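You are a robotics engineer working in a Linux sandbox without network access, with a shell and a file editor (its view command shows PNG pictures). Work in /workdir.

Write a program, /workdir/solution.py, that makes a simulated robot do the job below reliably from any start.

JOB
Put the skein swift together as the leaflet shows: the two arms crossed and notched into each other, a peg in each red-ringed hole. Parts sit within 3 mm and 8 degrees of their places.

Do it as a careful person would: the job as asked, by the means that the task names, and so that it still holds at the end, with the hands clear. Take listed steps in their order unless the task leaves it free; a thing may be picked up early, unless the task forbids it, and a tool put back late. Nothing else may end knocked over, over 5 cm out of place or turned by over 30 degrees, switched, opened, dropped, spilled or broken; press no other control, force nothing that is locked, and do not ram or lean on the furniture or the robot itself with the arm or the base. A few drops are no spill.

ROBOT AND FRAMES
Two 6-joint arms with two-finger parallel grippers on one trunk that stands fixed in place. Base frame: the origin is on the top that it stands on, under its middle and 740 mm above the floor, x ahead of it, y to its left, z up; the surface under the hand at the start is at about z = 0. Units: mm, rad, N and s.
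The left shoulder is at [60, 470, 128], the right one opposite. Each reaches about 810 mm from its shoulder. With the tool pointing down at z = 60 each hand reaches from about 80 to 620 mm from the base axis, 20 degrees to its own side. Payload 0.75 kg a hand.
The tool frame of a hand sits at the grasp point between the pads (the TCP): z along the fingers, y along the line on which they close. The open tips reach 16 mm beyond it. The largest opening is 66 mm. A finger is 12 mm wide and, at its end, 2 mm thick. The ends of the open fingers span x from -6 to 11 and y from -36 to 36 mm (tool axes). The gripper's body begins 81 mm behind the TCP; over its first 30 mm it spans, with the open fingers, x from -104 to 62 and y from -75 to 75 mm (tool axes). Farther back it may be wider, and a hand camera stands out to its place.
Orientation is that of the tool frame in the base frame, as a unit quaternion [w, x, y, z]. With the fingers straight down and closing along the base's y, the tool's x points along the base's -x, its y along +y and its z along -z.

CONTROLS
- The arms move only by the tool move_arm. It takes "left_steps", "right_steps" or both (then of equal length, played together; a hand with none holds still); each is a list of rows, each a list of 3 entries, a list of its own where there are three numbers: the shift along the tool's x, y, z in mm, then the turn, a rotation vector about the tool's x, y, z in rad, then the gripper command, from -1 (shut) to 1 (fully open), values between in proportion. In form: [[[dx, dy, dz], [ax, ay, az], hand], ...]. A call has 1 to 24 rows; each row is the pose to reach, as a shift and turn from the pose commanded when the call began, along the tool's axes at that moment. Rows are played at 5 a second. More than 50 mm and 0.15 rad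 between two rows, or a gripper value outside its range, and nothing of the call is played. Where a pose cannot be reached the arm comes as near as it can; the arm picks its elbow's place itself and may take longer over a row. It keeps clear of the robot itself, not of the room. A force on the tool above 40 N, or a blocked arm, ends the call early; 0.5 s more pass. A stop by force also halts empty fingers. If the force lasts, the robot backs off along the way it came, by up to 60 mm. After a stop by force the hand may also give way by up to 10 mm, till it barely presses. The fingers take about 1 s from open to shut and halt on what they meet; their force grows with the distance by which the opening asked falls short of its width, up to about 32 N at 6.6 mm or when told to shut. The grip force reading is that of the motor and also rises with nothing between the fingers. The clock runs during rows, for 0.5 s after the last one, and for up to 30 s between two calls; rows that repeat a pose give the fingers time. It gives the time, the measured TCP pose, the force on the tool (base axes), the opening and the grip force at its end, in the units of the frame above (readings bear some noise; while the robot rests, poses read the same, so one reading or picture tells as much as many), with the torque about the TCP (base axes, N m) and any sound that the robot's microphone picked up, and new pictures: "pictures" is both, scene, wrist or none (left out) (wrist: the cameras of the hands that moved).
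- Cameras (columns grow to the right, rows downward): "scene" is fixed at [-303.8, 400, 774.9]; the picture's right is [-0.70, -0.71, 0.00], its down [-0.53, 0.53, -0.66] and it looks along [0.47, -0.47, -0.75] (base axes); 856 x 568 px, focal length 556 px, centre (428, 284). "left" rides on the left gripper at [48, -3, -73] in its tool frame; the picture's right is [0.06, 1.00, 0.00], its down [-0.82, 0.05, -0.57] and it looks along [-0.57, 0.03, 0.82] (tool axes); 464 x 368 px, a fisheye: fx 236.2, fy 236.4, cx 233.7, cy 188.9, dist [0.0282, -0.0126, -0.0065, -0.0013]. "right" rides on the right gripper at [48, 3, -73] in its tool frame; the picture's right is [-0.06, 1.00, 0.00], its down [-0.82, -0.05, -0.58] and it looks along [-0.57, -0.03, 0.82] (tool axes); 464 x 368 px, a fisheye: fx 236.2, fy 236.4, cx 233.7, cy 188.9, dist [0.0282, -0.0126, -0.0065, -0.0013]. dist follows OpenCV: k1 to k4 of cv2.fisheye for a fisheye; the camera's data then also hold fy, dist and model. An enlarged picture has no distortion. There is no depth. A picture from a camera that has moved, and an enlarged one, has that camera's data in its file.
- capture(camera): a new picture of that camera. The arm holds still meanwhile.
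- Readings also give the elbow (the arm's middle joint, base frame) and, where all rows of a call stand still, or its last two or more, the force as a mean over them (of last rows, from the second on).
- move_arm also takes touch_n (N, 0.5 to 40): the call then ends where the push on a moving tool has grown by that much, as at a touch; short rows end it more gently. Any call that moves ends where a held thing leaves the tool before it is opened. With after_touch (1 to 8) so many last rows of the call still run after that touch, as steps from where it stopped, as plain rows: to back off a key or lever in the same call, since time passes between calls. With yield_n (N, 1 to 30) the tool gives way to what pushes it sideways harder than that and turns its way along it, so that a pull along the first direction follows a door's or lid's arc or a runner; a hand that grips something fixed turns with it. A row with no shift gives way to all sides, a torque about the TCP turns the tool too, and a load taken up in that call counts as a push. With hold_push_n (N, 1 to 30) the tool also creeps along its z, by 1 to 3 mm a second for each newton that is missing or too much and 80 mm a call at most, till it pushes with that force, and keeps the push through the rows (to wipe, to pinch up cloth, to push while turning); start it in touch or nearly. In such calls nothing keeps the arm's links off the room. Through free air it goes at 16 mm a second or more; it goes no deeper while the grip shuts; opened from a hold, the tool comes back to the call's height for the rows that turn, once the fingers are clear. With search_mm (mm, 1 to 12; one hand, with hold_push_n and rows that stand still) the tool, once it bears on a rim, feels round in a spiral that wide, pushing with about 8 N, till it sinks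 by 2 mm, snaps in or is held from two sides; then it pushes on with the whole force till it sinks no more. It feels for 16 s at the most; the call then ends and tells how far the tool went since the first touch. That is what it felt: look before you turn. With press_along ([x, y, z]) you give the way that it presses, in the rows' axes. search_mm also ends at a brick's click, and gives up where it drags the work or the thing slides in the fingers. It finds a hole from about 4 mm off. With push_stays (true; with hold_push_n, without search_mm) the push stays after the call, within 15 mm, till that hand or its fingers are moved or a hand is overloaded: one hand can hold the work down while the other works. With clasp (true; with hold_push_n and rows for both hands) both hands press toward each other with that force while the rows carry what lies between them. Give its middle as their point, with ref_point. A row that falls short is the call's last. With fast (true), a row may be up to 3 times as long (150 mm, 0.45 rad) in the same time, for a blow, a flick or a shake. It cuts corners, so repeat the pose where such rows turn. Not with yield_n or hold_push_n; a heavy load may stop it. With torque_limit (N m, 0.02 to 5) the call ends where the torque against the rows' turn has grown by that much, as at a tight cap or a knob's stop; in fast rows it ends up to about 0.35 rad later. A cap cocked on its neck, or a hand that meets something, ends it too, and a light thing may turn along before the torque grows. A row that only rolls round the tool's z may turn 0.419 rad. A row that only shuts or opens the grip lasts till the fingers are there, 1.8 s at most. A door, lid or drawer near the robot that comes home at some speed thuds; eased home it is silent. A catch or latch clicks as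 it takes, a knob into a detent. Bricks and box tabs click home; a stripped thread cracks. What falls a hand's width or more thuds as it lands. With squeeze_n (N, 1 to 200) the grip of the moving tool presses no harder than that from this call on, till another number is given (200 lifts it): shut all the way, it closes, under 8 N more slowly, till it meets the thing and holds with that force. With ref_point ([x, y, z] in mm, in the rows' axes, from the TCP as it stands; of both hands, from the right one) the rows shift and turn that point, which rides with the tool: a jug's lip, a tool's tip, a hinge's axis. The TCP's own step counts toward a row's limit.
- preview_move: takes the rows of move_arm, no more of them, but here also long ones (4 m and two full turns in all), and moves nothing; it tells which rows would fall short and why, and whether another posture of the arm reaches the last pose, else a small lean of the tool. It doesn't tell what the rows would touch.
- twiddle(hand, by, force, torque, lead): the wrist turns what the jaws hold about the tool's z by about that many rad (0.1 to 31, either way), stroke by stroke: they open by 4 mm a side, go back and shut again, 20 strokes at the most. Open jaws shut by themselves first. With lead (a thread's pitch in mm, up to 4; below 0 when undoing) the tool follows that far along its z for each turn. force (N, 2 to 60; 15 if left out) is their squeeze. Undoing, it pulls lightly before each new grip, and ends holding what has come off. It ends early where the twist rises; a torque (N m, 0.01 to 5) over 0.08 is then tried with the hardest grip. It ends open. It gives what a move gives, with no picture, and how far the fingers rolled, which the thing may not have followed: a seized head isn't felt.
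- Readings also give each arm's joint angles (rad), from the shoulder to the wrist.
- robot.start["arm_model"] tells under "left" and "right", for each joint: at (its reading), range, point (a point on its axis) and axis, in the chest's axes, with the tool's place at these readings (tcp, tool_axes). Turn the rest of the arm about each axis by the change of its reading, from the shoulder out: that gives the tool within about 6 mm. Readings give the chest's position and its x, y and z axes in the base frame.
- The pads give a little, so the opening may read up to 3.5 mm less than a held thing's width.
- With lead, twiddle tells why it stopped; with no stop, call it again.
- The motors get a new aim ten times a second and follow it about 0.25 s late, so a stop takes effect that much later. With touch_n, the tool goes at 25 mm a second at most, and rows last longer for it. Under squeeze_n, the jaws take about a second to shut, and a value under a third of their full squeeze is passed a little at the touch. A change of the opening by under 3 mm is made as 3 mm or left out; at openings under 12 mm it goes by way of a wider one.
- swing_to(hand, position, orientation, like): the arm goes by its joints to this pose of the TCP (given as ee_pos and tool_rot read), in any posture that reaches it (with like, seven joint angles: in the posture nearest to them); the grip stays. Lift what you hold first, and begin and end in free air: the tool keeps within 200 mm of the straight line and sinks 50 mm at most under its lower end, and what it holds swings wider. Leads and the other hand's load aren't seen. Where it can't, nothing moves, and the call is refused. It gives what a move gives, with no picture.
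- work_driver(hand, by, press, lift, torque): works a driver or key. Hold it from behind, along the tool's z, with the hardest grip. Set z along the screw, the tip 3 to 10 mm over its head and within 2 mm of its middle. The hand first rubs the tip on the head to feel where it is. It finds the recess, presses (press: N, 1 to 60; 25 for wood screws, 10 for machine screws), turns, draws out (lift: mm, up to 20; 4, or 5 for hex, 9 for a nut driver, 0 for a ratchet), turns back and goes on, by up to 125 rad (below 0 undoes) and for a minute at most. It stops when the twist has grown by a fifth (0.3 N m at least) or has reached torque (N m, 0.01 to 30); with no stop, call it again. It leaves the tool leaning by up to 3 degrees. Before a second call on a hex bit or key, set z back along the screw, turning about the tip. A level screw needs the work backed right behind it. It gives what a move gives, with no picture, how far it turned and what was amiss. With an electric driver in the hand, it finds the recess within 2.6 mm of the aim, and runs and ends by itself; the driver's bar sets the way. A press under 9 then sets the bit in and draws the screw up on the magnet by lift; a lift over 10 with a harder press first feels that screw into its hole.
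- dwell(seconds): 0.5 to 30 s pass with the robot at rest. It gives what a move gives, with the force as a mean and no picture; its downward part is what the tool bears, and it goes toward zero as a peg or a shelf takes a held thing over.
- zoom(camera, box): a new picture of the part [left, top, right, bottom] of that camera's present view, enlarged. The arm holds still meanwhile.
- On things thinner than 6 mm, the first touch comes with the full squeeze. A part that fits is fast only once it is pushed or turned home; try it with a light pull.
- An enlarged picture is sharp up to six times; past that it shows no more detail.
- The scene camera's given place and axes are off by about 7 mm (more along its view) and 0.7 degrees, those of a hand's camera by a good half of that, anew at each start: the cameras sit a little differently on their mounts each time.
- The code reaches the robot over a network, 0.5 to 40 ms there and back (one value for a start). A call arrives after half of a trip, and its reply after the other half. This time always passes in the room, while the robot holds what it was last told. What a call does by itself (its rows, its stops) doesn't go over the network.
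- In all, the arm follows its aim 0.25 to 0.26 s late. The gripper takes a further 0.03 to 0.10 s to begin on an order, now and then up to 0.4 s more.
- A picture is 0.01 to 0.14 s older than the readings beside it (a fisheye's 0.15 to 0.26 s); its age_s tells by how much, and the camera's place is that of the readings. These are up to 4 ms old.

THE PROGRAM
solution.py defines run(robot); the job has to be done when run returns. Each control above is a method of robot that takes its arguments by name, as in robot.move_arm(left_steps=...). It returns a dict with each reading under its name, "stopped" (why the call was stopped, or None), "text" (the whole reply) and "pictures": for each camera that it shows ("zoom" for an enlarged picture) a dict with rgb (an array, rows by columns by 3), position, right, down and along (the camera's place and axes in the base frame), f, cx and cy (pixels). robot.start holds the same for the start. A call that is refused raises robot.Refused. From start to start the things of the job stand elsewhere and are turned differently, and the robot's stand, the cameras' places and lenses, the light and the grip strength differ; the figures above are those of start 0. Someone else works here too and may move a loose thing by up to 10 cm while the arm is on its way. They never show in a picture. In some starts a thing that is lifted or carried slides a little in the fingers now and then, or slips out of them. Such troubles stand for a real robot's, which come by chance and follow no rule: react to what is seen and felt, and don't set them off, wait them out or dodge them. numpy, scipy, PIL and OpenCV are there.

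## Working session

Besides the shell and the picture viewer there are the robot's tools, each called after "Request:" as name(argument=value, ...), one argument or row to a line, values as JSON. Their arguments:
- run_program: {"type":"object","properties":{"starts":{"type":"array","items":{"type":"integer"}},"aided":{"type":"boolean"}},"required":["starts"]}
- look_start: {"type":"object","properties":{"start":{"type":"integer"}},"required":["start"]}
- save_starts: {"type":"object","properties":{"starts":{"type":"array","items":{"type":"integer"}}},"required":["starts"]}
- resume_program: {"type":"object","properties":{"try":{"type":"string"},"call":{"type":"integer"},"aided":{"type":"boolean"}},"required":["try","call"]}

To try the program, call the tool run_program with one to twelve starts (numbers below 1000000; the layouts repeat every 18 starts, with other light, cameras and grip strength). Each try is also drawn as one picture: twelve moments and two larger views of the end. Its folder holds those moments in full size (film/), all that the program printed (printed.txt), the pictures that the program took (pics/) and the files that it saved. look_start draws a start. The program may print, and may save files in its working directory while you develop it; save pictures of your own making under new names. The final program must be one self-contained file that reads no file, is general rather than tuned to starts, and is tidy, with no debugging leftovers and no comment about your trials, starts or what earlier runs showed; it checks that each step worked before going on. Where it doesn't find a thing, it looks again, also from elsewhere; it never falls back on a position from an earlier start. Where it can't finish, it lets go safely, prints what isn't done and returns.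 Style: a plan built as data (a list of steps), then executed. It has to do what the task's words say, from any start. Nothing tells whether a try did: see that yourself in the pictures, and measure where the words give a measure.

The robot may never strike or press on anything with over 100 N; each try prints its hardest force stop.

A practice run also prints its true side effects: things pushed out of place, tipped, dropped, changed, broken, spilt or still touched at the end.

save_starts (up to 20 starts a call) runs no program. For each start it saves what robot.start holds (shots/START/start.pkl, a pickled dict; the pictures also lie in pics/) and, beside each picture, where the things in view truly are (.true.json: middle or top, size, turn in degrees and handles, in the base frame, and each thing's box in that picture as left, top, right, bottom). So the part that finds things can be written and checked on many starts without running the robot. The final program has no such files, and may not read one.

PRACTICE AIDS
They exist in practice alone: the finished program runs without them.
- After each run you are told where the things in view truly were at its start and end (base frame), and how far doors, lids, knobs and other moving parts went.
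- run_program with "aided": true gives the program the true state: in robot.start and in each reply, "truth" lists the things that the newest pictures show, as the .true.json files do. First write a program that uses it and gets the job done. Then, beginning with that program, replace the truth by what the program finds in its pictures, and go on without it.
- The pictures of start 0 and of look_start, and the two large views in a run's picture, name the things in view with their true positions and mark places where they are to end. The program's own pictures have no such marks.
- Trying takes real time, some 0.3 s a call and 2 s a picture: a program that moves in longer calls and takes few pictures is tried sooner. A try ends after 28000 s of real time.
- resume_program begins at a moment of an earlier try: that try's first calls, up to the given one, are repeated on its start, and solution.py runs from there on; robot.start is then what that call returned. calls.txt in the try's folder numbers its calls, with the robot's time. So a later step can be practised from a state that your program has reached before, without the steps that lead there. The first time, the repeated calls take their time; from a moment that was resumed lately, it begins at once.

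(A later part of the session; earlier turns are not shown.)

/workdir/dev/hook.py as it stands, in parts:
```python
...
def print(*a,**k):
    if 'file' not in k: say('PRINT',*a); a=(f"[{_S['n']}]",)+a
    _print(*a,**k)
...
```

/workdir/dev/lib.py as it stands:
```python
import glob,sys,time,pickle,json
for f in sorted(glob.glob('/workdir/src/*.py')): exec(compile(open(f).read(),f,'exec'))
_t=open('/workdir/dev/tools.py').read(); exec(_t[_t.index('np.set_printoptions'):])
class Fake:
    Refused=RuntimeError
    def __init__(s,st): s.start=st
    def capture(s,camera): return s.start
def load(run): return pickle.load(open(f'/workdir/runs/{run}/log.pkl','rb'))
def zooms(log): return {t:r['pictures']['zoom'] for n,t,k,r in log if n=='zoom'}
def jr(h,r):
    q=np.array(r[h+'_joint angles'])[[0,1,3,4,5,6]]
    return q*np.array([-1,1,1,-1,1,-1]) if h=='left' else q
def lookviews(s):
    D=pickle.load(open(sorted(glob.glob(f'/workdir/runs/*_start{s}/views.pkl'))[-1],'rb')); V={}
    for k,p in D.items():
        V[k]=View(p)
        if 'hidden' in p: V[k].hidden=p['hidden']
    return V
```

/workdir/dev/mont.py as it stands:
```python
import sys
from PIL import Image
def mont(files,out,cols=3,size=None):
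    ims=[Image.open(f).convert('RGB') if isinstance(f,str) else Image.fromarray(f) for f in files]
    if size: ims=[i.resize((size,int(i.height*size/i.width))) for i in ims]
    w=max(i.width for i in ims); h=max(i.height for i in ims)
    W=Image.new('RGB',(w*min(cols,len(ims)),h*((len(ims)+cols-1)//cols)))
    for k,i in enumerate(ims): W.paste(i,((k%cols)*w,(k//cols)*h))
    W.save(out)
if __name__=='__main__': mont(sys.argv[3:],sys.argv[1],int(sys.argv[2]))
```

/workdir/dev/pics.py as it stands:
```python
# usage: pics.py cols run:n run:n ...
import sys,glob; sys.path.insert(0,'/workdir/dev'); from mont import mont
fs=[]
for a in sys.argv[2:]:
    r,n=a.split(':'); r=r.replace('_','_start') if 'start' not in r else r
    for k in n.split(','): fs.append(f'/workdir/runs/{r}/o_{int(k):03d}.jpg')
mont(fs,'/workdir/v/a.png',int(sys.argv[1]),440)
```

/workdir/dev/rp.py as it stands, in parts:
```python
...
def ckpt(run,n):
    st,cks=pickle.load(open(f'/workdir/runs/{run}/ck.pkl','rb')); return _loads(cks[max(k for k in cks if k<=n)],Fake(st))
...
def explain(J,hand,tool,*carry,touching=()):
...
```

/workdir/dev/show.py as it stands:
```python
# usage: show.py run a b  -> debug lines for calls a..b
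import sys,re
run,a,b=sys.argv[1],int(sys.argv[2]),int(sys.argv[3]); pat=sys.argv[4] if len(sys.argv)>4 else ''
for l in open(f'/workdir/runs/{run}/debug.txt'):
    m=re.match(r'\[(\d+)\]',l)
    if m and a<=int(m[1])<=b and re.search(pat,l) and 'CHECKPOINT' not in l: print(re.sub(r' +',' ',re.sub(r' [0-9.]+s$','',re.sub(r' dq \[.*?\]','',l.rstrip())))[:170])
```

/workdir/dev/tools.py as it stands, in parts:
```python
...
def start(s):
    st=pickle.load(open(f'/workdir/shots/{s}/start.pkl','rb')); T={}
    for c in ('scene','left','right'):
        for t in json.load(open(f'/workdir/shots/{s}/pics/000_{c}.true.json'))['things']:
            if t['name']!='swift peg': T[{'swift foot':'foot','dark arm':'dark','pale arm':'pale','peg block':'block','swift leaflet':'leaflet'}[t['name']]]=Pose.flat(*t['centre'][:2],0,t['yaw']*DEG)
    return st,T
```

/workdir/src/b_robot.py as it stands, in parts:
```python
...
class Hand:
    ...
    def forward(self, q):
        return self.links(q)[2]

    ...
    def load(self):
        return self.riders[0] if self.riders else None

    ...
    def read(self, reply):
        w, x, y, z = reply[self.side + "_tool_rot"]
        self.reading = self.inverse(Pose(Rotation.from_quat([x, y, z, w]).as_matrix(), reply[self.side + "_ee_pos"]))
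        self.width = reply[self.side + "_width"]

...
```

Request:
run_program(
  starts=[2,4,8,13],
)

```text
start 2: the program ran to its end; ended at 591 s after 337 calls; force stops 0; side effects: none; picture: runs/026_start2/film.png
truly, at the start (base frame, mm): swift foot middle [77.0, 156.0, 38.0], turned 90.0 degrees; dark arm middle [122.0, -100.0, 10.0], turned -171.0 degrees; pale arm middle [53.0, -248.0, 10.0], turned 166.0 degrees; swift peg middle [234.0, 326.0, 54.0], turned 112.0 degrees; swift peg middle [169.0, 300.0, 54.0], turned 112.0 degrees; swift peg middle [212.0, 382.0, 54.0], turned 112.0 degrees; swift peg middle [147.0, 356.0, 54.0], turned 112.0 degrees; peg block middle [190.0, 341.0, 12.0], turned 112.0 degrees
truly, at the end (base frame, mm): swift foot middle [77.0, 156.0, 38.0], turned 90.0 degrees; dark arm middle [77.0, 156.0, 52.0], turned 13.0 degrees; pale arm middle [77.0, 156.0, 52.0], turned -77.0 degrees; swift peg middle [52.0, 268.0, 92.0], turned 58.0 degrees; swift peg middle [7.0, 70.0, 10.0], turned 115.0 degrees; swift peg middle [103.0, 43.0, 91.0], turned 163.0 degrees; swift peg middle [189.0, 182.0, 92.0], turned -34.0 degrees; peg block middle [193.0, 339.0, 12.0], turned 111.0 degrees
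[27] put the dark arm on the foot's pin: the dark arm is not where it was
[173] inject near peg 1
[174] put peg 1 of 4 in a red-ringed hole: dropped
[237] inject hover peg 2
[238] put peg 2 of 4 in a red-ringed hole: dropped
[318] put peg 4 of 4 in a red-ringed hole: no hand can fetch the part and bring it to its place
[323] put peg 4 of 4 in a red-ringed hole: no hand can fetch the part and bring it to its place
[324] put peg 4 of 4 in a red-ringed hole: no hand can fetch the part and bring it to its place
[325] put peg 4 of 4 in a red-ringed hole: no hand can fetch the part and bring it to its place
[326] put peg 4 of 4 in a red-ringed hole: no hand can fetch the part and bring it to its place
[327] put peg 4 of 4 in a red-ringed hole: no hand can fetch the part and bring it to its place
[328] put peg 4 of 4 in a red-ringed hole: no hand can fetch the part and bring it to its place
[329] put peg 4 of 4 in a red-ringed hole: no hand can fetch the part and bring it to its place
[330] put peg 4 of 4 in a red-ringed hole: no hand can fetch the part and bring it to its place
[331] put peg 4 of 4 in a red-ringed hole: no hand can fetch the part and bring it to its place
[332] put peg 4 of 4 in a red-ringed hole: no hand can fetch the part and bring it to its place
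[333] put peg 4 of 4 in a red-ringed hole: no hand can fetch the part and bring it to its place
[337] Not done: put peg 4 of 4 in a red-ringed hole; look over the swift
[337] robot time 590.9 cpu 83

start 4: the program ran to its end; ended at 750 s after 426 calls; force stops 2, the hardest at 58 N; side effects: none; picture: runs/026_start4/film.png
truly, at the start (base frame, mm): swift foot middle [182.0, -70.0, 38.0], turned -53.0 degrees; dark arm middle [129.0, 178.0, 10.0], turned 12.0 degrees; pale arm middle [147.0, 309.0, 10.0], turned 13.0 degrees; swift peg middle [155.0, -254.0, 54.0], turned -72.0 degrees; swift peg middle [221.0, -232.0, 54.0], turned -72.0 degrees; swift peg middle [174.0, -311.0, 54.0], turned -72.0 degrees; swift peg middle [240.0, -289.0, 54.0], turned -72.0 degrees; swift leaflet middle [527.0, -58.0, 133.0], turned -89.0 degrees; peg block middle [197.0, -272.0, 12.0], turned -72.0 degrees
truly, at the end (base frame, mm): swift foot middle [182.0, -70.0, 38.0], turned -53.0 degrees; dark arm middle [183.0, -70.0, 52.0], turned 131.0 degrees; pale arm middle [183.0, -70.0, 52.0], turned 41.0 degrees; swift peg middle [108.0, 17.0, 92.0], turned -52.0 degrees; swift peg middle [258.0, -157.0, 92.0], turned -83.0 degrees; swift peg middle [269.0, 5.0, 91.0], turned -124.0 degrees; swift peg middle [271.0, -275.0, 28.0], turned -154.0 degrees; peg block middle [200.0, -271.0, 12.0], turned -72.0 degrees
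[118] inject near peg 1
[119] put peg 1 of 4 in a red-ringed hole: dropped
[176] inject hover peg 4
[177] put peg 2 of 4 in a red-ringed hole: dropped
[278] put peg 4 of 4 in a red-ringed hole: the peg 1 cannot be made out in the fingers
[285] put peg 4 of 4 in a red-ringed hole: the peg 1 cannot be made out in the fingers
[290] put peg 4 of 4 in a red-ringed hole: the peg 1 cannot be made out in the fingers
[292] put peg 4 of 4 in a red-ringed hole: the peg 1 cannot be made out in the fingers
[294] put peg 4 of 4 in a red-ringed hole: the peg 1 cannot be made out in the fingers
[296] put peg 4 of 4 in a red-ringed hole: the peg 1 cannot be made out in the fingers
[321] inject carry peg 1
[322] put peg 4 of 4 in a red-ringed hole: dropped
[333] put peg 4 of 4 in a red-ringed hole: the peg 1 is not where it was
[364] put peg 4 of 4 in a red-ringed hole: stopped in row 15 (right hand): the force on the tool passed its limit at 40 N (the readings are from after the stop); the commanded pose is now the measured one
[369] put peg 4 of 4 in a red-ringed hole: the peg 1 is not where it was
[396] put peg 4 of 4 in a red-ringed hole: the peg 1 is not where it was
[402] get clear: stopped in row 8 (right hand): the arm was blocked (hand on something outside); the commanded pose is now the measured one
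[403] put peg 4 of 4 in a red-ringed hole: stopped in row 8 (right hand): the force on the tool passed its limit at 58 N (the readings are from after the stop); the commanded pose is now the measured one
[426] Not done: put peg 4 of 4 in a red-ringed hole; look over the swift
[426] robot time 750.3 cpu 128

start 8: the program ran to its end; ended at 430 s after 256 calls; force stops 0; side effects: none; picture: runs/026_start8/film.png
truly, at the start (base frame, mm): swift foot middle [136.0, -85.0, 38.0], turned -100.0 degrees; dark arm middle [148.0, 203.0, 10.0], turned -1.0 degrees; pale arm middle [150.0, 275.0, 10.0], turned 7.0 degrees; swift peg middle [65.0, -239.0, 54.0], turned -96.0 degrees; swift peg middle [134.0, -246.0, 54.0], turned -96.0 degrees; swift peg middle [59.0, -299.0, 54.0], turned -96.0 degrees; swift peg middle [128.0, -306.0, 54.0], turned -96.0 degrees; peg block middle [97.0, -272.0, 12.0], turned -96.0 degrees; swift leaflet middle [403.0, -84.0, 133.0], turned -70.0 degrees
truly, at the end (base frame, mm): swift foot middle [136.0, -85.0, 38.0], turned -100.0 degrees; dark arm middle [136.0, -85.0, 52.0], turned -65.0 degrees; pale arm middle [136.0, -85.0, 52.0], turned 25.0 degrees; swift peg middle [32.0, -133.0, 92.0], turned -80.0 degrees; swift peg middle [63.0, -189.0, 10.0], turned -106.0 degrees; swift peg middle [254.0, -78.0, 10.0], turned -63.0 degrees; swift peg middle [185.0, -189.0, 92.0], turned 174.0 degrees
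[123] inject near peg 3
[124] put peg 1 of 4 in a red-ringed hole: dropped
[183] inject hover peg 2
[184] put peg 2 of 4 in a red-ringed hole: dropped
[228] put peg 3 of 4 in a red-ringed hole: the peg 3 is not where it was
[244] put peg 3 of 4 in a red-ringed hole: no hand can fetch the part and bring it to its place
[245] put peg 3 of 4 in a red-ringed hole: no hand can fetch the part and bring it to its place
[246] put peg 3 of 4 in a red-ringed hole: no hand can fetch the part and bring it to its place
[247] put peg 3 of 4 in a red-ringed hole: no hand can fetch the part and bring it to its place
[248] put peg 3 of 4 in a red-ringed hole: no hand can fetch the part and bring it to its place
[249] put peg 3 of 4 in a red-ringed hole: no hand can fetch the part and bring it to its place
[250] put peg 3 of 4 in a red-ringed hole: no hand can fetch the part and bring it to its place
[251] put peg 3 of 4 in a red-ringed hole: no hand can fetch the part and bring it to its place
[252] put peg 3 of 4 in a red-ringed hole: no hand can fetch the part and bring it to its place
[253] put peg 3 of 4 in a red-ringed hole: no hand can fetch the part and bring it to its place
[254] put peg 3 of 4 in a red-ringed hole: no hand can fetch the part and bring it to its place
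[256] Not done: put peg 3 of 4 in a red-ringed hole; put peg 4 of 4 in a red-ringed hole; look over the swift
[256] robot time 429.7 cpu 74

start 13: the program ran to its end; ended at 580 s after 333 calls; force stops 5, the hardest at 45 N; side effects: none; picture: runs/026_start13/film.png
truly, at the start (base frame, mm): swift foot middle [413.0, 12.0, 38.0], turned 65.0 degrees; dark arm middle [320.0, -216.0, 10.0], turned 177.0 degrees; pale arm middle [381.0, -354.0, 10.0], turned 161.0 degrees; swift peg middle [474.0, 168.0, 54.0], turned 94.0 degrees; swift peg middle [405.0, 163.0, 54.0], turned 94.0 degrees; swift peg middle [471.0, 227.0, 54.0], turned 94.0 degrees; swift peg middle [401.0, 223.0, 54.0], turned 94.0 degrees; swift leaflet middle [184.0, 86.0, 133.0], turned 91.0 degrees; peg block middle [438.0, 195.0, 12.0], turned 94.0 degrees
truly, at the end (base frame, mm): swift foot middle [413.0, 12.0, 38.0], turned 65.0 degrees; dark arm middle [413.0, 11.0, 52.0], turned 138.0 degrees; pale arm middle [413.0, 11.0, 52.0], turned 47.0 degrees; swift peg middle [452.0, 125.0, 50.0], turned 33.0 degrees; swift peg middle [335.0, -74.0, 91.0], turned 62.0 degrees; swift peg middle [491.0, 96.0, 92.0], turned -77.0 degrees; swift peg middle [328.0, 88.0, 92.0], turned 107.0 degrees; peg block middle [438.0, 195.0, 12.0], turned 94.0 degrees
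[129] inject near peg 3
[130] put peg 1 of 4 in a red-ringed hole: dropped
[191] inject hover peg 1
[192] put peg 2 of 4 in a red-ringed hole: dropped
[288] put peg 4 of 4 in a red-ringed hole: the peg 1 is not where it was
[309] put peg 4 of 4 in a red-ringed hole: stopped in row 24 (left hand): the arm was blocked (hand on something outside); the commanded pose is now the measured one
[311] put peg 4 of 4 in a red-ringed hole: stopped in row 8 (left hand): the arm was blocked (hand on something outside); the commanded pose is now the measured one
[313] put peg 4 of 4 in a red-ringed hole: stopped in row 4 (left hand): the force on the tool passed its limit at 42 N (the readings are from after the stop); the commanded pose is now the measured one
[315] put peg 4 of 4 in a red-ringed hole: stopped in row 5 (left hand): the force on the tool passed its limit at 45 N (the readings are from after the stop); the commanded pose is now the measured one
[317] put peg 4 of 4 in a red-ringed hole: stopped in row 5 (left hand): the force on the tool passed its limit at 42 N (the readings are from after the stop); the commanded pose is now the measured one
[319] put peg 4 of 4 in a red-ringed hole: stopped in row 7 (left hand): the arm was blocked (hand on something outside); the commanded pose is now the measured one
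[321] put peg 4 of 4 in a red-ringed hole: stopped in row 5 (left hand): the force on the tool passed its limit at 45 N (the readings are from after the stop); the commanded pose is now the measured one
[323] put peg 4 of 4 in a red-ringed hole: stopped in row 7 (left hand): the arm was blocked (hand on something outside); the commanded pose is now the measured one
[325] put peg 4 of 4 in a red-ringed hole: stopped in row 5 (left hand): the force on the tool passed its limit at 40 N (the readings are from after the stop); the commanded pose is now the measured one
[327] put peg 4 of 4 in a red-ringed hole: stopped in row 6 (left hand): the arm was blocked (hand on something outside); the commanded pose is now the measured one
[329] put peg 4 of 4 in a red-ringed hole: stopped in row 7 (left hand): the arm was blocked (forearm on something outside); the commanded pose is now the measured one
[333] Not done: put peg 4 of 4 in a red-ringed hole; look over the swift
[333] robot time 579.8 cpu 84
```

```bash
cd /workdir && python3 dev/show.py 026_start13 280 317 | cut -c1-150
```

```text
[280] track peg 3 ok s0.81 n36 e2.12 [495.6 96.4 48.6] yaw-103.0 ax[-0.1 -0.3] d[ 0.1 0.4 -0.1]
[280] track5 pale arm ok s0.64 n242 e0.33 [415.8 12.1 44.9] yaw46.4 ax[1.4 1.2] d[-0. 0.5 0.3]
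[280] watch MISS [0.1 0.6 0.4] yaw 30.6 tilt [-0.1 -0.3]
[280] lower True
[281] grip left (42.0,) width 41.7
[282] move left tcp [502.9 133.2 112.7] err [-1.4 -0.8 -5. ] F [14.8, -5.1, -4.5] w 41.7
[283] move left tcp [510.8 162.9 124.8] err [ 0.5 -1.2 -2.6] F [2.2, -1.2, -5.5] w 41.7
[284] spot pale arm ok s0.71 n381 e0.29 [415.3 11.7 45. ] yaw46.5 ax[-0.2 0.1] d[-0.5 -0.4 0.1]
[284] holds True miss [ 0. -0.6 0.2] tilt 1.8 s0.97 e1.1
[284] best_turn 0 from -44
[284] choose right peg 1 seat None pick 0.7 total -1.0 lean 115 at [-10.5 0. 46.9]
[284] route left 1 -> [ 0. -0.1 1.3 0. 2. 0. ]
[286] move left tcp [332.4 475.3 355.3] err [-4.3 5.4 -1.4] F [4.3, -1.1, -0.6] w 41.7
[286] route right 1 -> [-0.2 0.6 1.1 -0.1 1.3 0.3]
[287] move right tcp [ 589.3 -607.8 88.1] err [ 0.9 2.9 -3.7] F [-11.7, 3.1, 0.2] w 41.7
[288] spot peg 1 FAIL s0.34 n101 e2.26 
[288] PRINT put peg 4 of 4 in a red-ringed hole: the peg 1 is not where it was
[289] grip right (48.0,) width 47.6
[290] move right tcp [ 586.9 -605. 102.3] err [-1.1 2.7 -7.8] F [1.6, -0.2, -6.5] w 47.6
[291] move right tcp [ 585.4 -604.8 118.8] err [-1.6 0.1 -5.5] F [-0.2, 1.0, -5.9] w 47.6
[292] search peg 1 FAIL 
[292] search_block peg 1 FAIL 
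[293] search peg 1 FAIL s0.80 n25 e11.38 
[293] route right 1 -> [-0.2 -0.1 2.1 -0.1 0.6 0.3]
[294] move right tcp [ 455.7 -562. 125.7] err [-1.1 1.4 -0.3] F [10.5, -1.9, 0.0] w 47.6
[295] search peg 1 FAIL s0.67 n24 e20.60 
[295] search_block peg 1 FAIL 
[295] route right 1 -> [-0.1 0.2 1.7 -0.3 0.9 -2.4]
[297] move right tcp [ 526.2 -566.6 113.1] err [-1.9 1.9 -4.3] F [-10.2, 1.1, -1.9] w 47.6
[298] search peg 1 FAIL s0.38 n55 e8.19 
[298] search_block peg 1 FAIL 
[298] route right 1 -> [ 0. -0.1 1.3 0. 2. 0. ]
[300] move right tcp [ 333.8 -473.2 357.1] err [-2.7 -3.2 0.3] F [0.6, -0.4, -5.4] w 47.6
[300] route left 1 -> [-1.1 -0.1 1.3 0. 2. 0. ]
[301] move left tcp [176.6 220.9 356.9] err [-0.3 1.7 0.2] F [-2.5, 6.3, -7.1] w 41.7
[302] search peg 1 FAIL s0.52 n61 e19.88 
[302] search_block peg 1 FAIL s0.53 n55 e11.19 
[303] search peg 1 FAIL s1.00 n27 e11.24 
[303] route left 1 -> [ 0. -0.1 1.3 0. 2. 0. ]
[304] move left tcp [337.3 472.3 354.8] err [ 0.7 2.3 -2. ] F [2.2, -0.1, 1.3] w 41.7
[304] route right 1 -> [ 1.1 -0.1 1.3 0. 2. 0. ]
[305] move right tcp [ 176.3 -219.5 356.3] err [-0.4 -0.2 -0.4] F [-2.0, -6.6, -9.2] w 47.6
[306] search peg 1 ok s0.52 n61 e12.66 [-100. 50.4 -4.6] yaw130.3 ax[-34. 45.2] d[-655.1 646. -29.8]
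[306] seek peg 1 True
[306] best_turn 0 from -44
[306] choose left peg 1 seat 3 pick 5.9 total 8.4 lean 55 at [-6.2 0. 56.6]
[306] route right 1 -> [ 0. -0.1 1.3 0. 2. 0. ]
[307] move right tcp [ 336.9 -471.3 354.8] err [ 0.4 -1.3 -2. ] F [-4.9, 0.9, -3.8] w 47.6
[307] route left 3 -> [-2.3 0.2 1.9 0.5 1. 1.5]
[308] move left tcp [295.2 363.2 415. ] err [-5.4 3.2 2.8] F [3.2, 0.8, 4.0] w 41.7
[309] STOPPED stopped in row 24 (left hand): the arm was blocked (hand on something outside); the commanded pose is now the measured one
[309] PRINT put peg 4 of 4 in a red-ringed hole: stopped in row 24 (left hand): the arm was blocked (hand on something outside); the commanded pose is
[310] grip left (48.0,) width 48.0
[310] best_turn 0 from -44
[310] choose left peg 1 seat 3 pick 5.9 total 8.4 lean 55 at [-6.2 0. 56.6]
[310] route left 3 -> [-2.3 0.2 1.9 0.5 1. 1.5]
[311] STOPPED stopped in row 8 (left hand): the arm was blocked (hand on something outside); the commanded pose is now the measured one
[311] PRINT put peg 4 of 4 in a red-ringed hole: stopped in row 8 (left hand): the arm was blocked (hand on something outside); the commanded pose is 
[312] grip left (48.0,) width 48.0
[312] best_turn 0 from -44
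[312] choose left peg 1 seat 3 pick 5.9 total 8.4 lean 55 at [-6.2 0. 56.6]
[312] route left 3 -> [-2.3 0.2 1.9 0.5 1. 1.5]
[313] STOPPED stopped in row 4 (left hand): the force on the tool passed its limit at 42 N (the readings are from after the stop); the commanded pose 
[313] PRINT put peg 4 of 4 in a red-ringed hole: stopped in row 4 (left hand): the force on the tool passed its limit at 42 N (the readings are from a
[314] grip left (48.0,) width 48.0
[314] best_turn 0 from -44
[314] choose left peg 1 seat 3 pick 5.9 total 8.4 lean 55 at [-6.2 0. 56.6]
[314] route left 3 -> [-2.3 0.2 1.9 0.5 1. 1.5]
[315] STOPPED stopped in row 5 (left hand): the force on the tool passed its limit at 45 N (the readings are from after the stop); the commanded pose 
[315] PRINT put peg 4 of 4 in a red-ringed hole: stopped in row 5 (left hand): the force on the tool passed its limit at 45 N (the readings are from a
[316] grip left (48.0,) width 48.0
[316] best_turn 0 from -44
[316] choose left peg 1 seat 3 pick 5.9 total 8.4 lean 55 at [-6.2 0. 56.6]
[316] route left 3 -> [-2.3 0.2 1.9 0.5 1. 1.5]
[317] STOPPED stopped in row 5 (left hand): the force on the tool passed its limit at 42 N (the readings are from after the stop); the commanded pose 
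[317] PRINT put peg 4 of 4 in a red-ringed hole: stopped in row 5 (left hand): the force on the tool passed its limit at 42 N (the readings are from a
```

View /workdir/runs/026_start13/film.png

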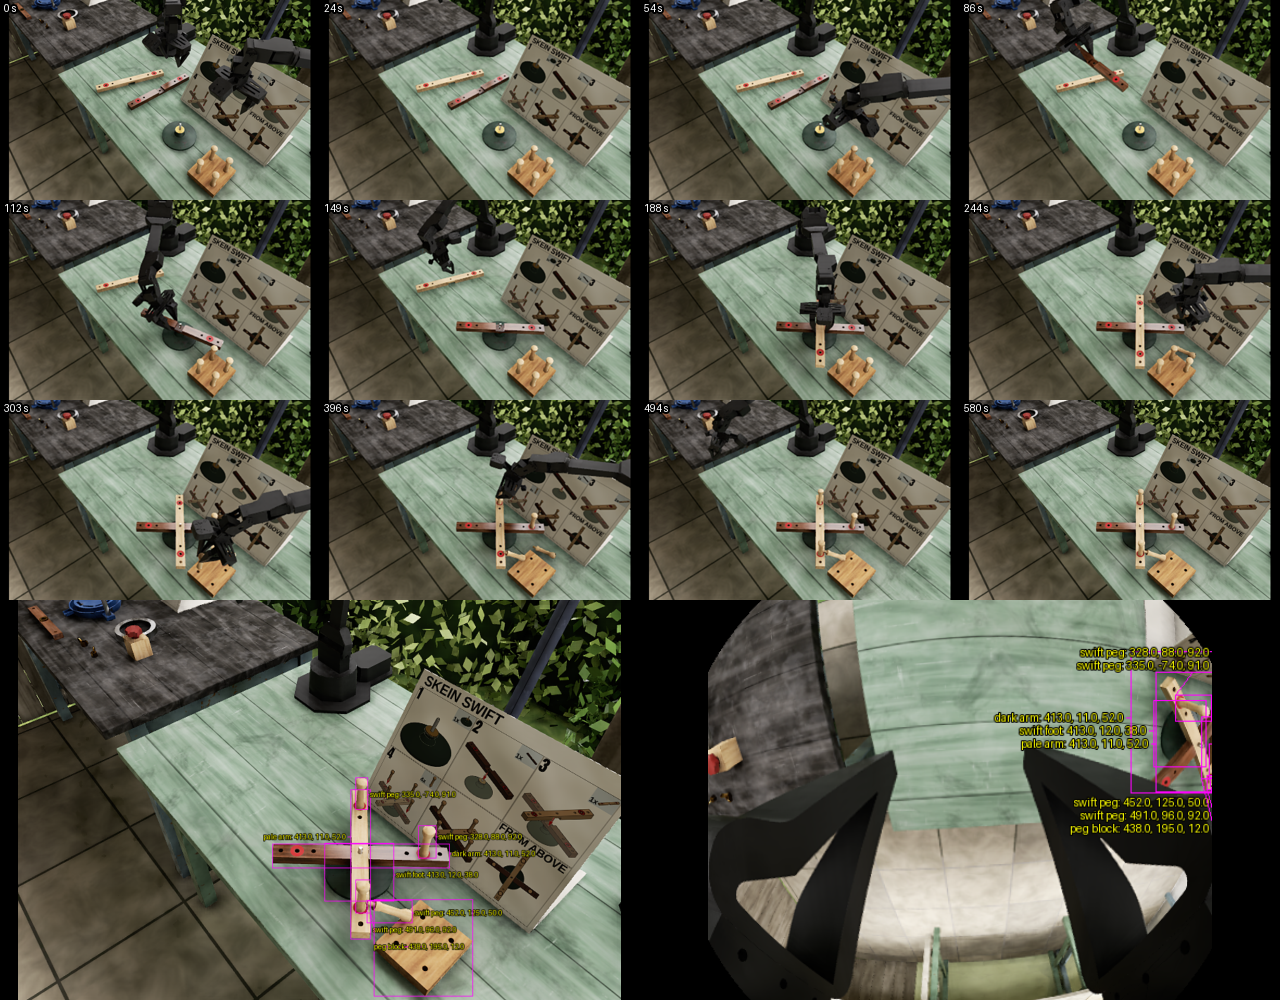

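```bash
cd /workdir && python3 dev/show.py 026_start4 268 403 'choose|seek|PRINT|STOP|see_load|FAIL s|search.* ok|set_down|grip' | cut -c1-130 | head -70; python3 - <<'E'
exec(open('/workdir/dev/rp.py').read())
log=load('026_start13')[0]; r=log[308][2]; print(r['left_ee_pos'],r['left_elbow'],r['left_ft_force'],jr('left',r))
log=load('026_start4')[0]
for n in (364,402,403): r=log[n-1][2]; print(r['right_ee_pos'],r['right_ft_force'],jr('right',r))
E
```

```text
[275] grip right (0.0,) width 12.5
[278] track5 peg 1 FAIL s0.32 n113 e0.81 
[278] PRINT put peg 4 of 4 in a red-ringed hole: the peg 1 cannot be made out in the fingers
[279] grip right (0.0,) width 12.7
[284] choose right peg 1 seat 4 pick 0.0 total 1.6 lean 55 at [-8.5 -9.9 57.4]
[285] track5 peg 1 FAIL s0.32 n71 e0.95 
[285] PRINT put peg 4 of 4 in a red-ringed hole: the peg 1 cannot be made out in the fingers
[286] grip right (0.0,) width 12.7
[289] choose right peg 1 seat 4 pick 0.0 total 1.6 lean 55 at [-8.5 -9.9 57.4]
[290] track5 peg 1 FAIL s0.30 n103 e1.52 
[290] PRINT put peg 4 of 4 in a red-ringed hole: the peg 1 cannot be made out in the fingers
[291] grip right (0.0,) width 12.7
[291] choose right peg 1 seat 4 pick 0.0 total 1.6 lean 55 at [-8.5 -9.9 57.4]
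[292] track5 peg 1 FAIL s0.27 n128 e0.98 
[292] PRINT put peg 4 of 4 in a red-ringed hole: the peg 1 cannot be made out in the fingers
[293] grip right (0.0,) width 12.7
[293] choose right peg 1 seat 4 pick 0.0 total 1.6 lean 55 at [-8.5 -9.9 57.4]
[294] track5 peg 1 FAIL s0.32 n105 e1.75 
[294] PRINT put peg 4 of 4 in a red-ringed hole: the peg 1 cannot be made out in the fingers
[295] grip right (0.0,) width 12.7
[295] choose right peg 1 seat 4 pick 0.0 total 1.6 lean 55 at [-8.5 -9.9 57.4]
[296] track5 peg 1 FAIL s0.28 n126 e1.08 
[296] PRINT put peg 4 of 4 in a red-ringed hole: the peg 1 cannot be made out in the fingers
[297] grip right (0.0,) width 12.7
[307] grip right (42.0,) width 41.8
[309] set_down 
[309] choose right peg 1 seat 4 pick 5.6 total 7.3 lean 55 at [-6.2 0. 56.6]
[318] grip right (0.0,) width 12.7
[320] see_load right peg 1 hold [-7.5 0. 55.9] yaw-179.5 ax[47.4 0.1]
[321] PRINT inject carry peg 1
[322] grip right (42.0,) width 41.8
[322] PRINT put peg 4 of 4 in a red-ringed hole: dropped
[323] grip right (0.0,) width 0.0
[324] grip right (42.0,) width 41.5
[327] search_block peg 1 FAIL s0.45 n60 e3.34 
[328] search peg 1 ok s0.27 n41 e12.98 [ 632.6 -320. 8.4] yaw-160.1 ax[54.1 17.7] 
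[328] seek peg 1 True
[328] choose right peg 1 seat None pick 4.6 total -1.0 lean 115 at [-10.5 0. 46.9]
[333] spot peg 1 FAIL s0.39 n158 e2.21 
[333] PRINT put peg 4 of 4 in a red-ringed hole: the peg 1 is not where it was
[334] grip right (48.0,) width 47.8
[337] search peg 1 FAIL s0.42 n77 e6.57 
[338] search peg 1 FAIL s0.32 n57 e13.42 
[342] search peg 1 FAIL s0.00 n32 e21.71 
[344] search peg 1 FAIL s0.33 n60 e7.30 
[347] search peg 1 FAIL s0.84 n19 e16.35 
[347] search_block peg 1 FAIL s0.59 n22 e15.34 
[348] search peg 1 FAIL s0.24 n45 e14.67 
[351] search peg 1 FAIL s0.50 n44 e14.05 
[351] search_block peg 1 FAIL s0.49 n53 e6.80 
[352] search peg 1 FAIL s0.33 n60 e11.62 
[355] search peg 1 FAIL s0.57 n28 e15.00 
[356] search peg 1 FAIL s0.37 n60 e11.72 
[359] search peg 1 FAIL s1.00 n24 e9.81 
[359] search_block peg 1 FAIL s0.56 n54 e6.09 
[360] search peg 1 ok s0.32 n60 e11.92 [ 632.7 -320. 8.4] yaw-160.1 ax[54.1 17.7] d[ 0.1 -0. 0. ]
[360] seek peg 1 True
[360] choose right peg 1 seat None pick 8.6 total -1.0 lean 115 at [-10.5 0. 46.9]
[364] STOPPED stopped in row 15 (right hand): the force on the tool passed its limit at 40 N (the readings are from after the stop
[364] PRINT put peg 4 of 4 in a red-ringed hole: stopped in row 15 (right hand): the force on the tool passed its limit at 40 N (t
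[365] grip right (48.0,) width 48.5
[367] choose right peg 1 seat None pick 12.7 total -1.0 lean 115 at [-10.5 0. 46.9]
[369] spot peg 1 FAIL s0.38 n157 e2.21 
[369] PRINT put peg 4 of 4 in a red-ringed hole: the peg 1 is not where it was
[370] grip right (48.0,) width 48.2
[377] search peg 1 FAIL s0.23 n60 e13.38 
[381] search peg 1 FAIL s0.05 n22 e23.48 
[383] search peg 1 FAIL s0.29 n42 e9.21 
[386] search peg 1 FAIL s0.71 n28 e11.46 
[386] search_block peg 1 FAIL s0.84 n25 e15.52 
[-52.1, 117.9, 290.0] [57.0, 463.0, 433.9] [-1.1, -3.9, 2.9] [-2.01 -0.17  1.61  0.24  1.39  0.65]
[666.0, -333.5, 82.3] [-6.4, -1.1, -2.0] [ 0.21  0.79  0.86  0.03  1.14 -0.08]
[666.1, -330.5, 115.6] [-15.5, -1.3, -1.5] [ 0.18  0.67  1.01  0.16  1.   -0.07]
[648.5, -321.7, 102.5] [-9.3, -2.1, -1.0] [0.19 0.69 1.01 0.2  1.08 0.29]
```

```bash
cd /workdir && python3 - <<'E'
exec(open('/workdir/dev/rp.py').read())
log=load('026_start13')[0]; J=ckpt('026_start13',309); h=J.hands[0]
for n in (309,311,313,319,329):
    r=log[n-1][2]; q=jr('left',r); print(n,r['left_ee_pos'],explain(J,h,h.forward(q+h.offsets),48.0),r['left_ft_force'])
print(J.robot.start['pictures']['scene']['position'])
E
python3 dev/show.py 026_start4 262 278 | cut -c1-140; python3 dev/pics.py 4 026_4:270,272,274,278
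```

```text
309 [-52.1, 117.9, 290.0] span 462 q [1.6 0.3 1.4 0.7] gap 51 finger-fixture [-1.1, -3.9, 2.9]
311 [-40.9, 111.2, 280.3] span 455 q [1.6 0.4 1.3 0.7] gap 45 finger-fixture [-1.3, -3.0, 2.2]
313 [-34.8, 117.7, 276.9] span 448 q [1.7 0.4 1.3 0.7] gap 54 finger-fixture [0.8, 2.6, -2.0]
319 [-37.6, 117.2, 259.3] span 435 q [1.7 0.4 1.3 0.6] gap 52 finger-fixture [1.3, 0.7, -2.4]
329 [-23.2, 127.4, 219.9] span 416 q [1.8 0.5 1.3 0.6] gap 55 finger-fixture [-1.2, -2.6, 0.7]
[808.9 380.  779. ]
[262] track peg 1 ok s0.99 n151 e0.29 [ 76.7 -109.3 8.2] yaw-150.6 ax[-50.8 -26.3] d[-0.2 -0.6 0.1]
[263] move right tcp [ 24.6 -133.9 19.8] err [-1.4 -0.2 3. ] F [-4.7, -0.9, 13.9] w 40.1
[264] move right tcp [ 24.6 -133.7 19.5] err [-1.3 -0.3 1.9] F [-5.7, -2.7, 19.0] w 39.1
[265] move right tcp [ 24.5 -133.7 19.4] err [-1.8 0.6 2.9] F [-5.8, -3.3, 21.3] w 38.9
[266] track peg 1 ok s0.99 n150 e0.34 [ 77.5 -109.6 8.1] yaw-150.5 ax[-50.9 -26.2] d[ 0.8 -0.4 -0.1]
[267] move right tcp [ 24.7 -134. 19.7] err [-2.1 -0. 3.2] F [-1.8, -10.7, 15.8] w 40.1
[268] move right tcp [ 24.4 -133.4 19.4] err [-2.1 -0.5 2.3] F [-2.9, -13.5, 22.8] w 38.6
[269] move right tcp [ 24.4 -133.5 19.3] err [-2.2 0.1 1.3] F [-6.7, -7.1, 25.7] w 38.4
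[270] track peg 1 ok s0.99 n150 e0.33 [ 77.5 -109.7 8.1] yaw-150.5 ax[-50.9 -26.3] d[-0.1 -0. 0. ]
[271] move right tcp [ 24.4 -133.3 19.3] err [-2.3 0.7 2.7] F [-3.6, -15.4, 24.8] w 38.2
[272] move right tcp [ 24.6 -133.6 19.4] err [-1.9 0.3 2.6] F [-2.8, -19.1, 26.6] w 37.9
[273] move right tcp [ 24.6 -133.6 19.4] err [-2.1 0.7 2.9] F [-4.6, -17.2, 29.0] w 37.9
[274] track peg 1 ok s0.99 n150 e0.34 [ 77.4 -109.7 8.2] yaw-150.5 ax[-50.9 -26.3] d[-0.1 -0.1 0. ]
[275] grip right (0.0,) width 12.5
[276] move right tcp [ 33.8 -126.7 49.4] err [12.6 -1.2 -1.9] F [0.3, 1.0, -7.3] w 12.7
[277] move right tcp [ 21. -124.9 52.5] err [-0.2 0.5 1.2] F [-1.2, 2.9, -4.6] w 12.7
[278] track5 peg 1 FAIL s0.32 n113 e0.81 
[278] PRINT put peg 4 of 4 in a red-ringed hole: the peg 1 cannot be made out in the fingersTraceback (most recent call last):
  File "/workdir/dev/pics.py", line 7, in <module>
    mont(fs,'/workdir/v/a.png',int(sys.argv[1]),440)
    ~~~~^^^^^^^^^^^^^^^^^^^^^^^^^^^^^^^^^^^^^^^^^^^^
  File "/workdir/dev/mont.py", line 4, in mont
    ims=[Image.open(f).convert('RGB') if isinstance(f,str) else Image.fromarray(f) for f in files]
         ~~~~~~~~~~^^^
    fp = builtins.open(filename, "rb")
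FileNotFoundError: [Errno 2] No such file or directory: '/workdir/runs/026_start4/o_272.jpg'
```

View /workdir/v/a.png

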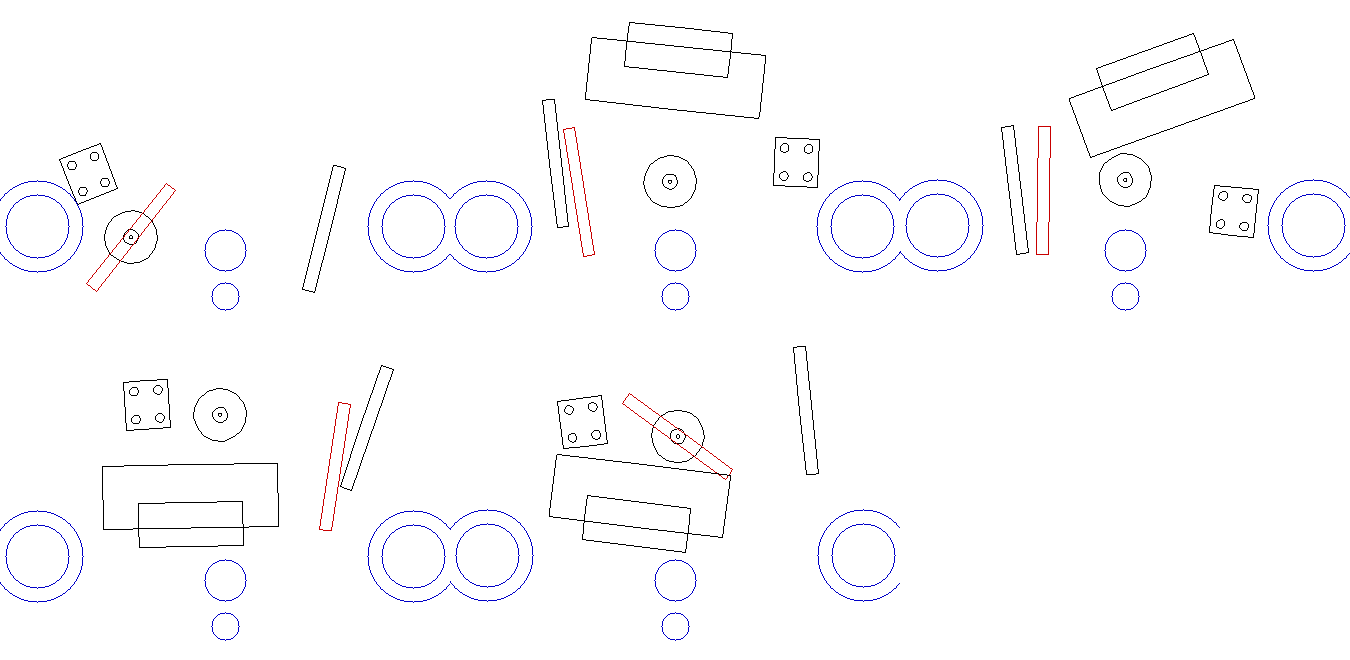

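```bash
cd /workdir && ls runs/026_start13/film runs/026_start13/o_30*; python3 - <<'E'
exec(open('/workdir/dev/mont.py').read())
import glob
mont(['/workdir/runs/026_start13/pics/000_scene.png','/workdir/runs/026_start13/o_302.jpg','/workdir/runs/026_start13/o_306.jpg','/workdir/runs/026_start4/o_262.jpg','/workdir/runs/026_start4/o_274.jpg','/workdir/runs/026_start4/o_278.jpg'],'/workdir/v/a.png',3,520)
E
```

```text
runs/026_start13/o_302.jpg
runs/026_start13/o_303.jpg
runs/026_start13/o_306.jpg

runs/026_start13/film:
00_0s.png
01_24s.png
02_54s.png
03_86s.png
04_112s.png
05_149s.png
06_188s.png
07_244s.png
08_303s.png
09_396s.png
10_494s.png
11_580s.pngTraceback (most recent call last):
  File "<stdin>", line 1, in <module>
  File "<string>", line 10, in <module>
IndexError: list index out of range
```

View /workdir/v/a.png

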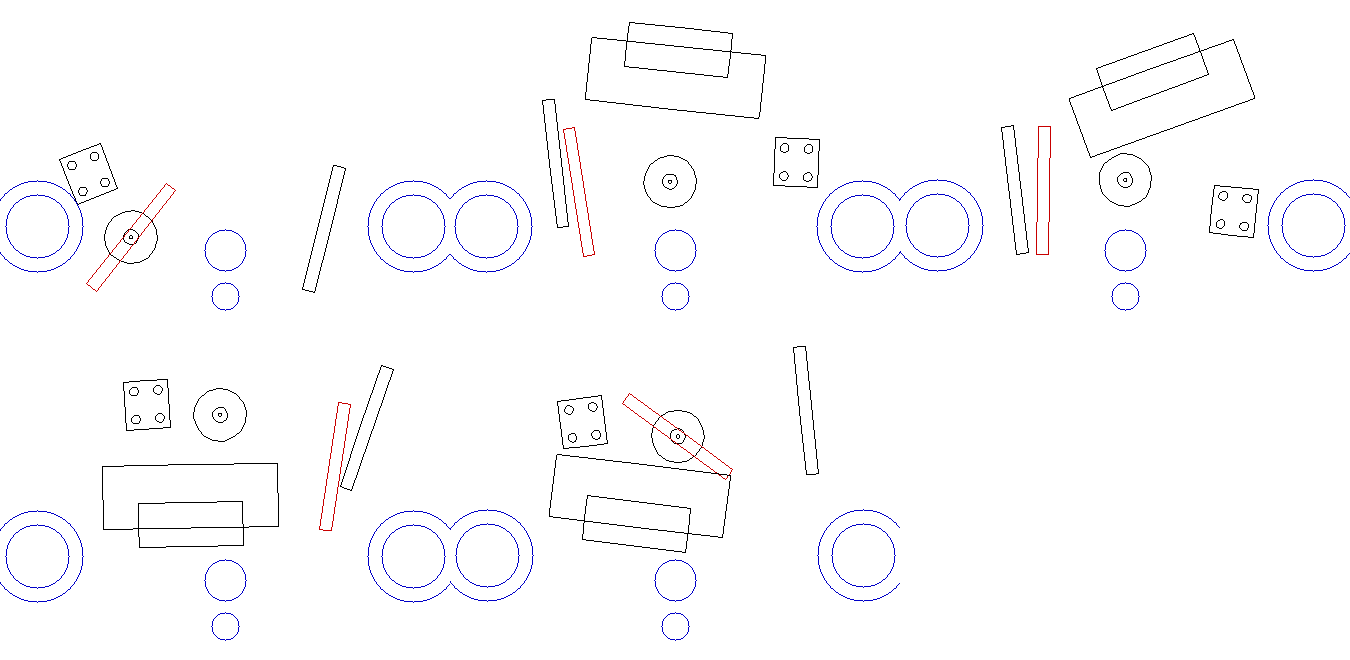

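```bash
cd /workdir && PYTHONPATH=dev python3 -c "
from mont import mont
mont(['/workdir/runs/026_start13/pics/000_scene.png','/workdir/runs/026_start13/o_302.jpg','/workdir/runs/026_start13/o_306.jpg','/workdir/runs/026_start4/o_262.jpg','/workdir/runs/026_start4/o_274.jpg','/workdir/runs/026_start4/o_278.jpg'],'/workdir/v/a.png',3,500)
" && echo ok
```

```text
ok
```

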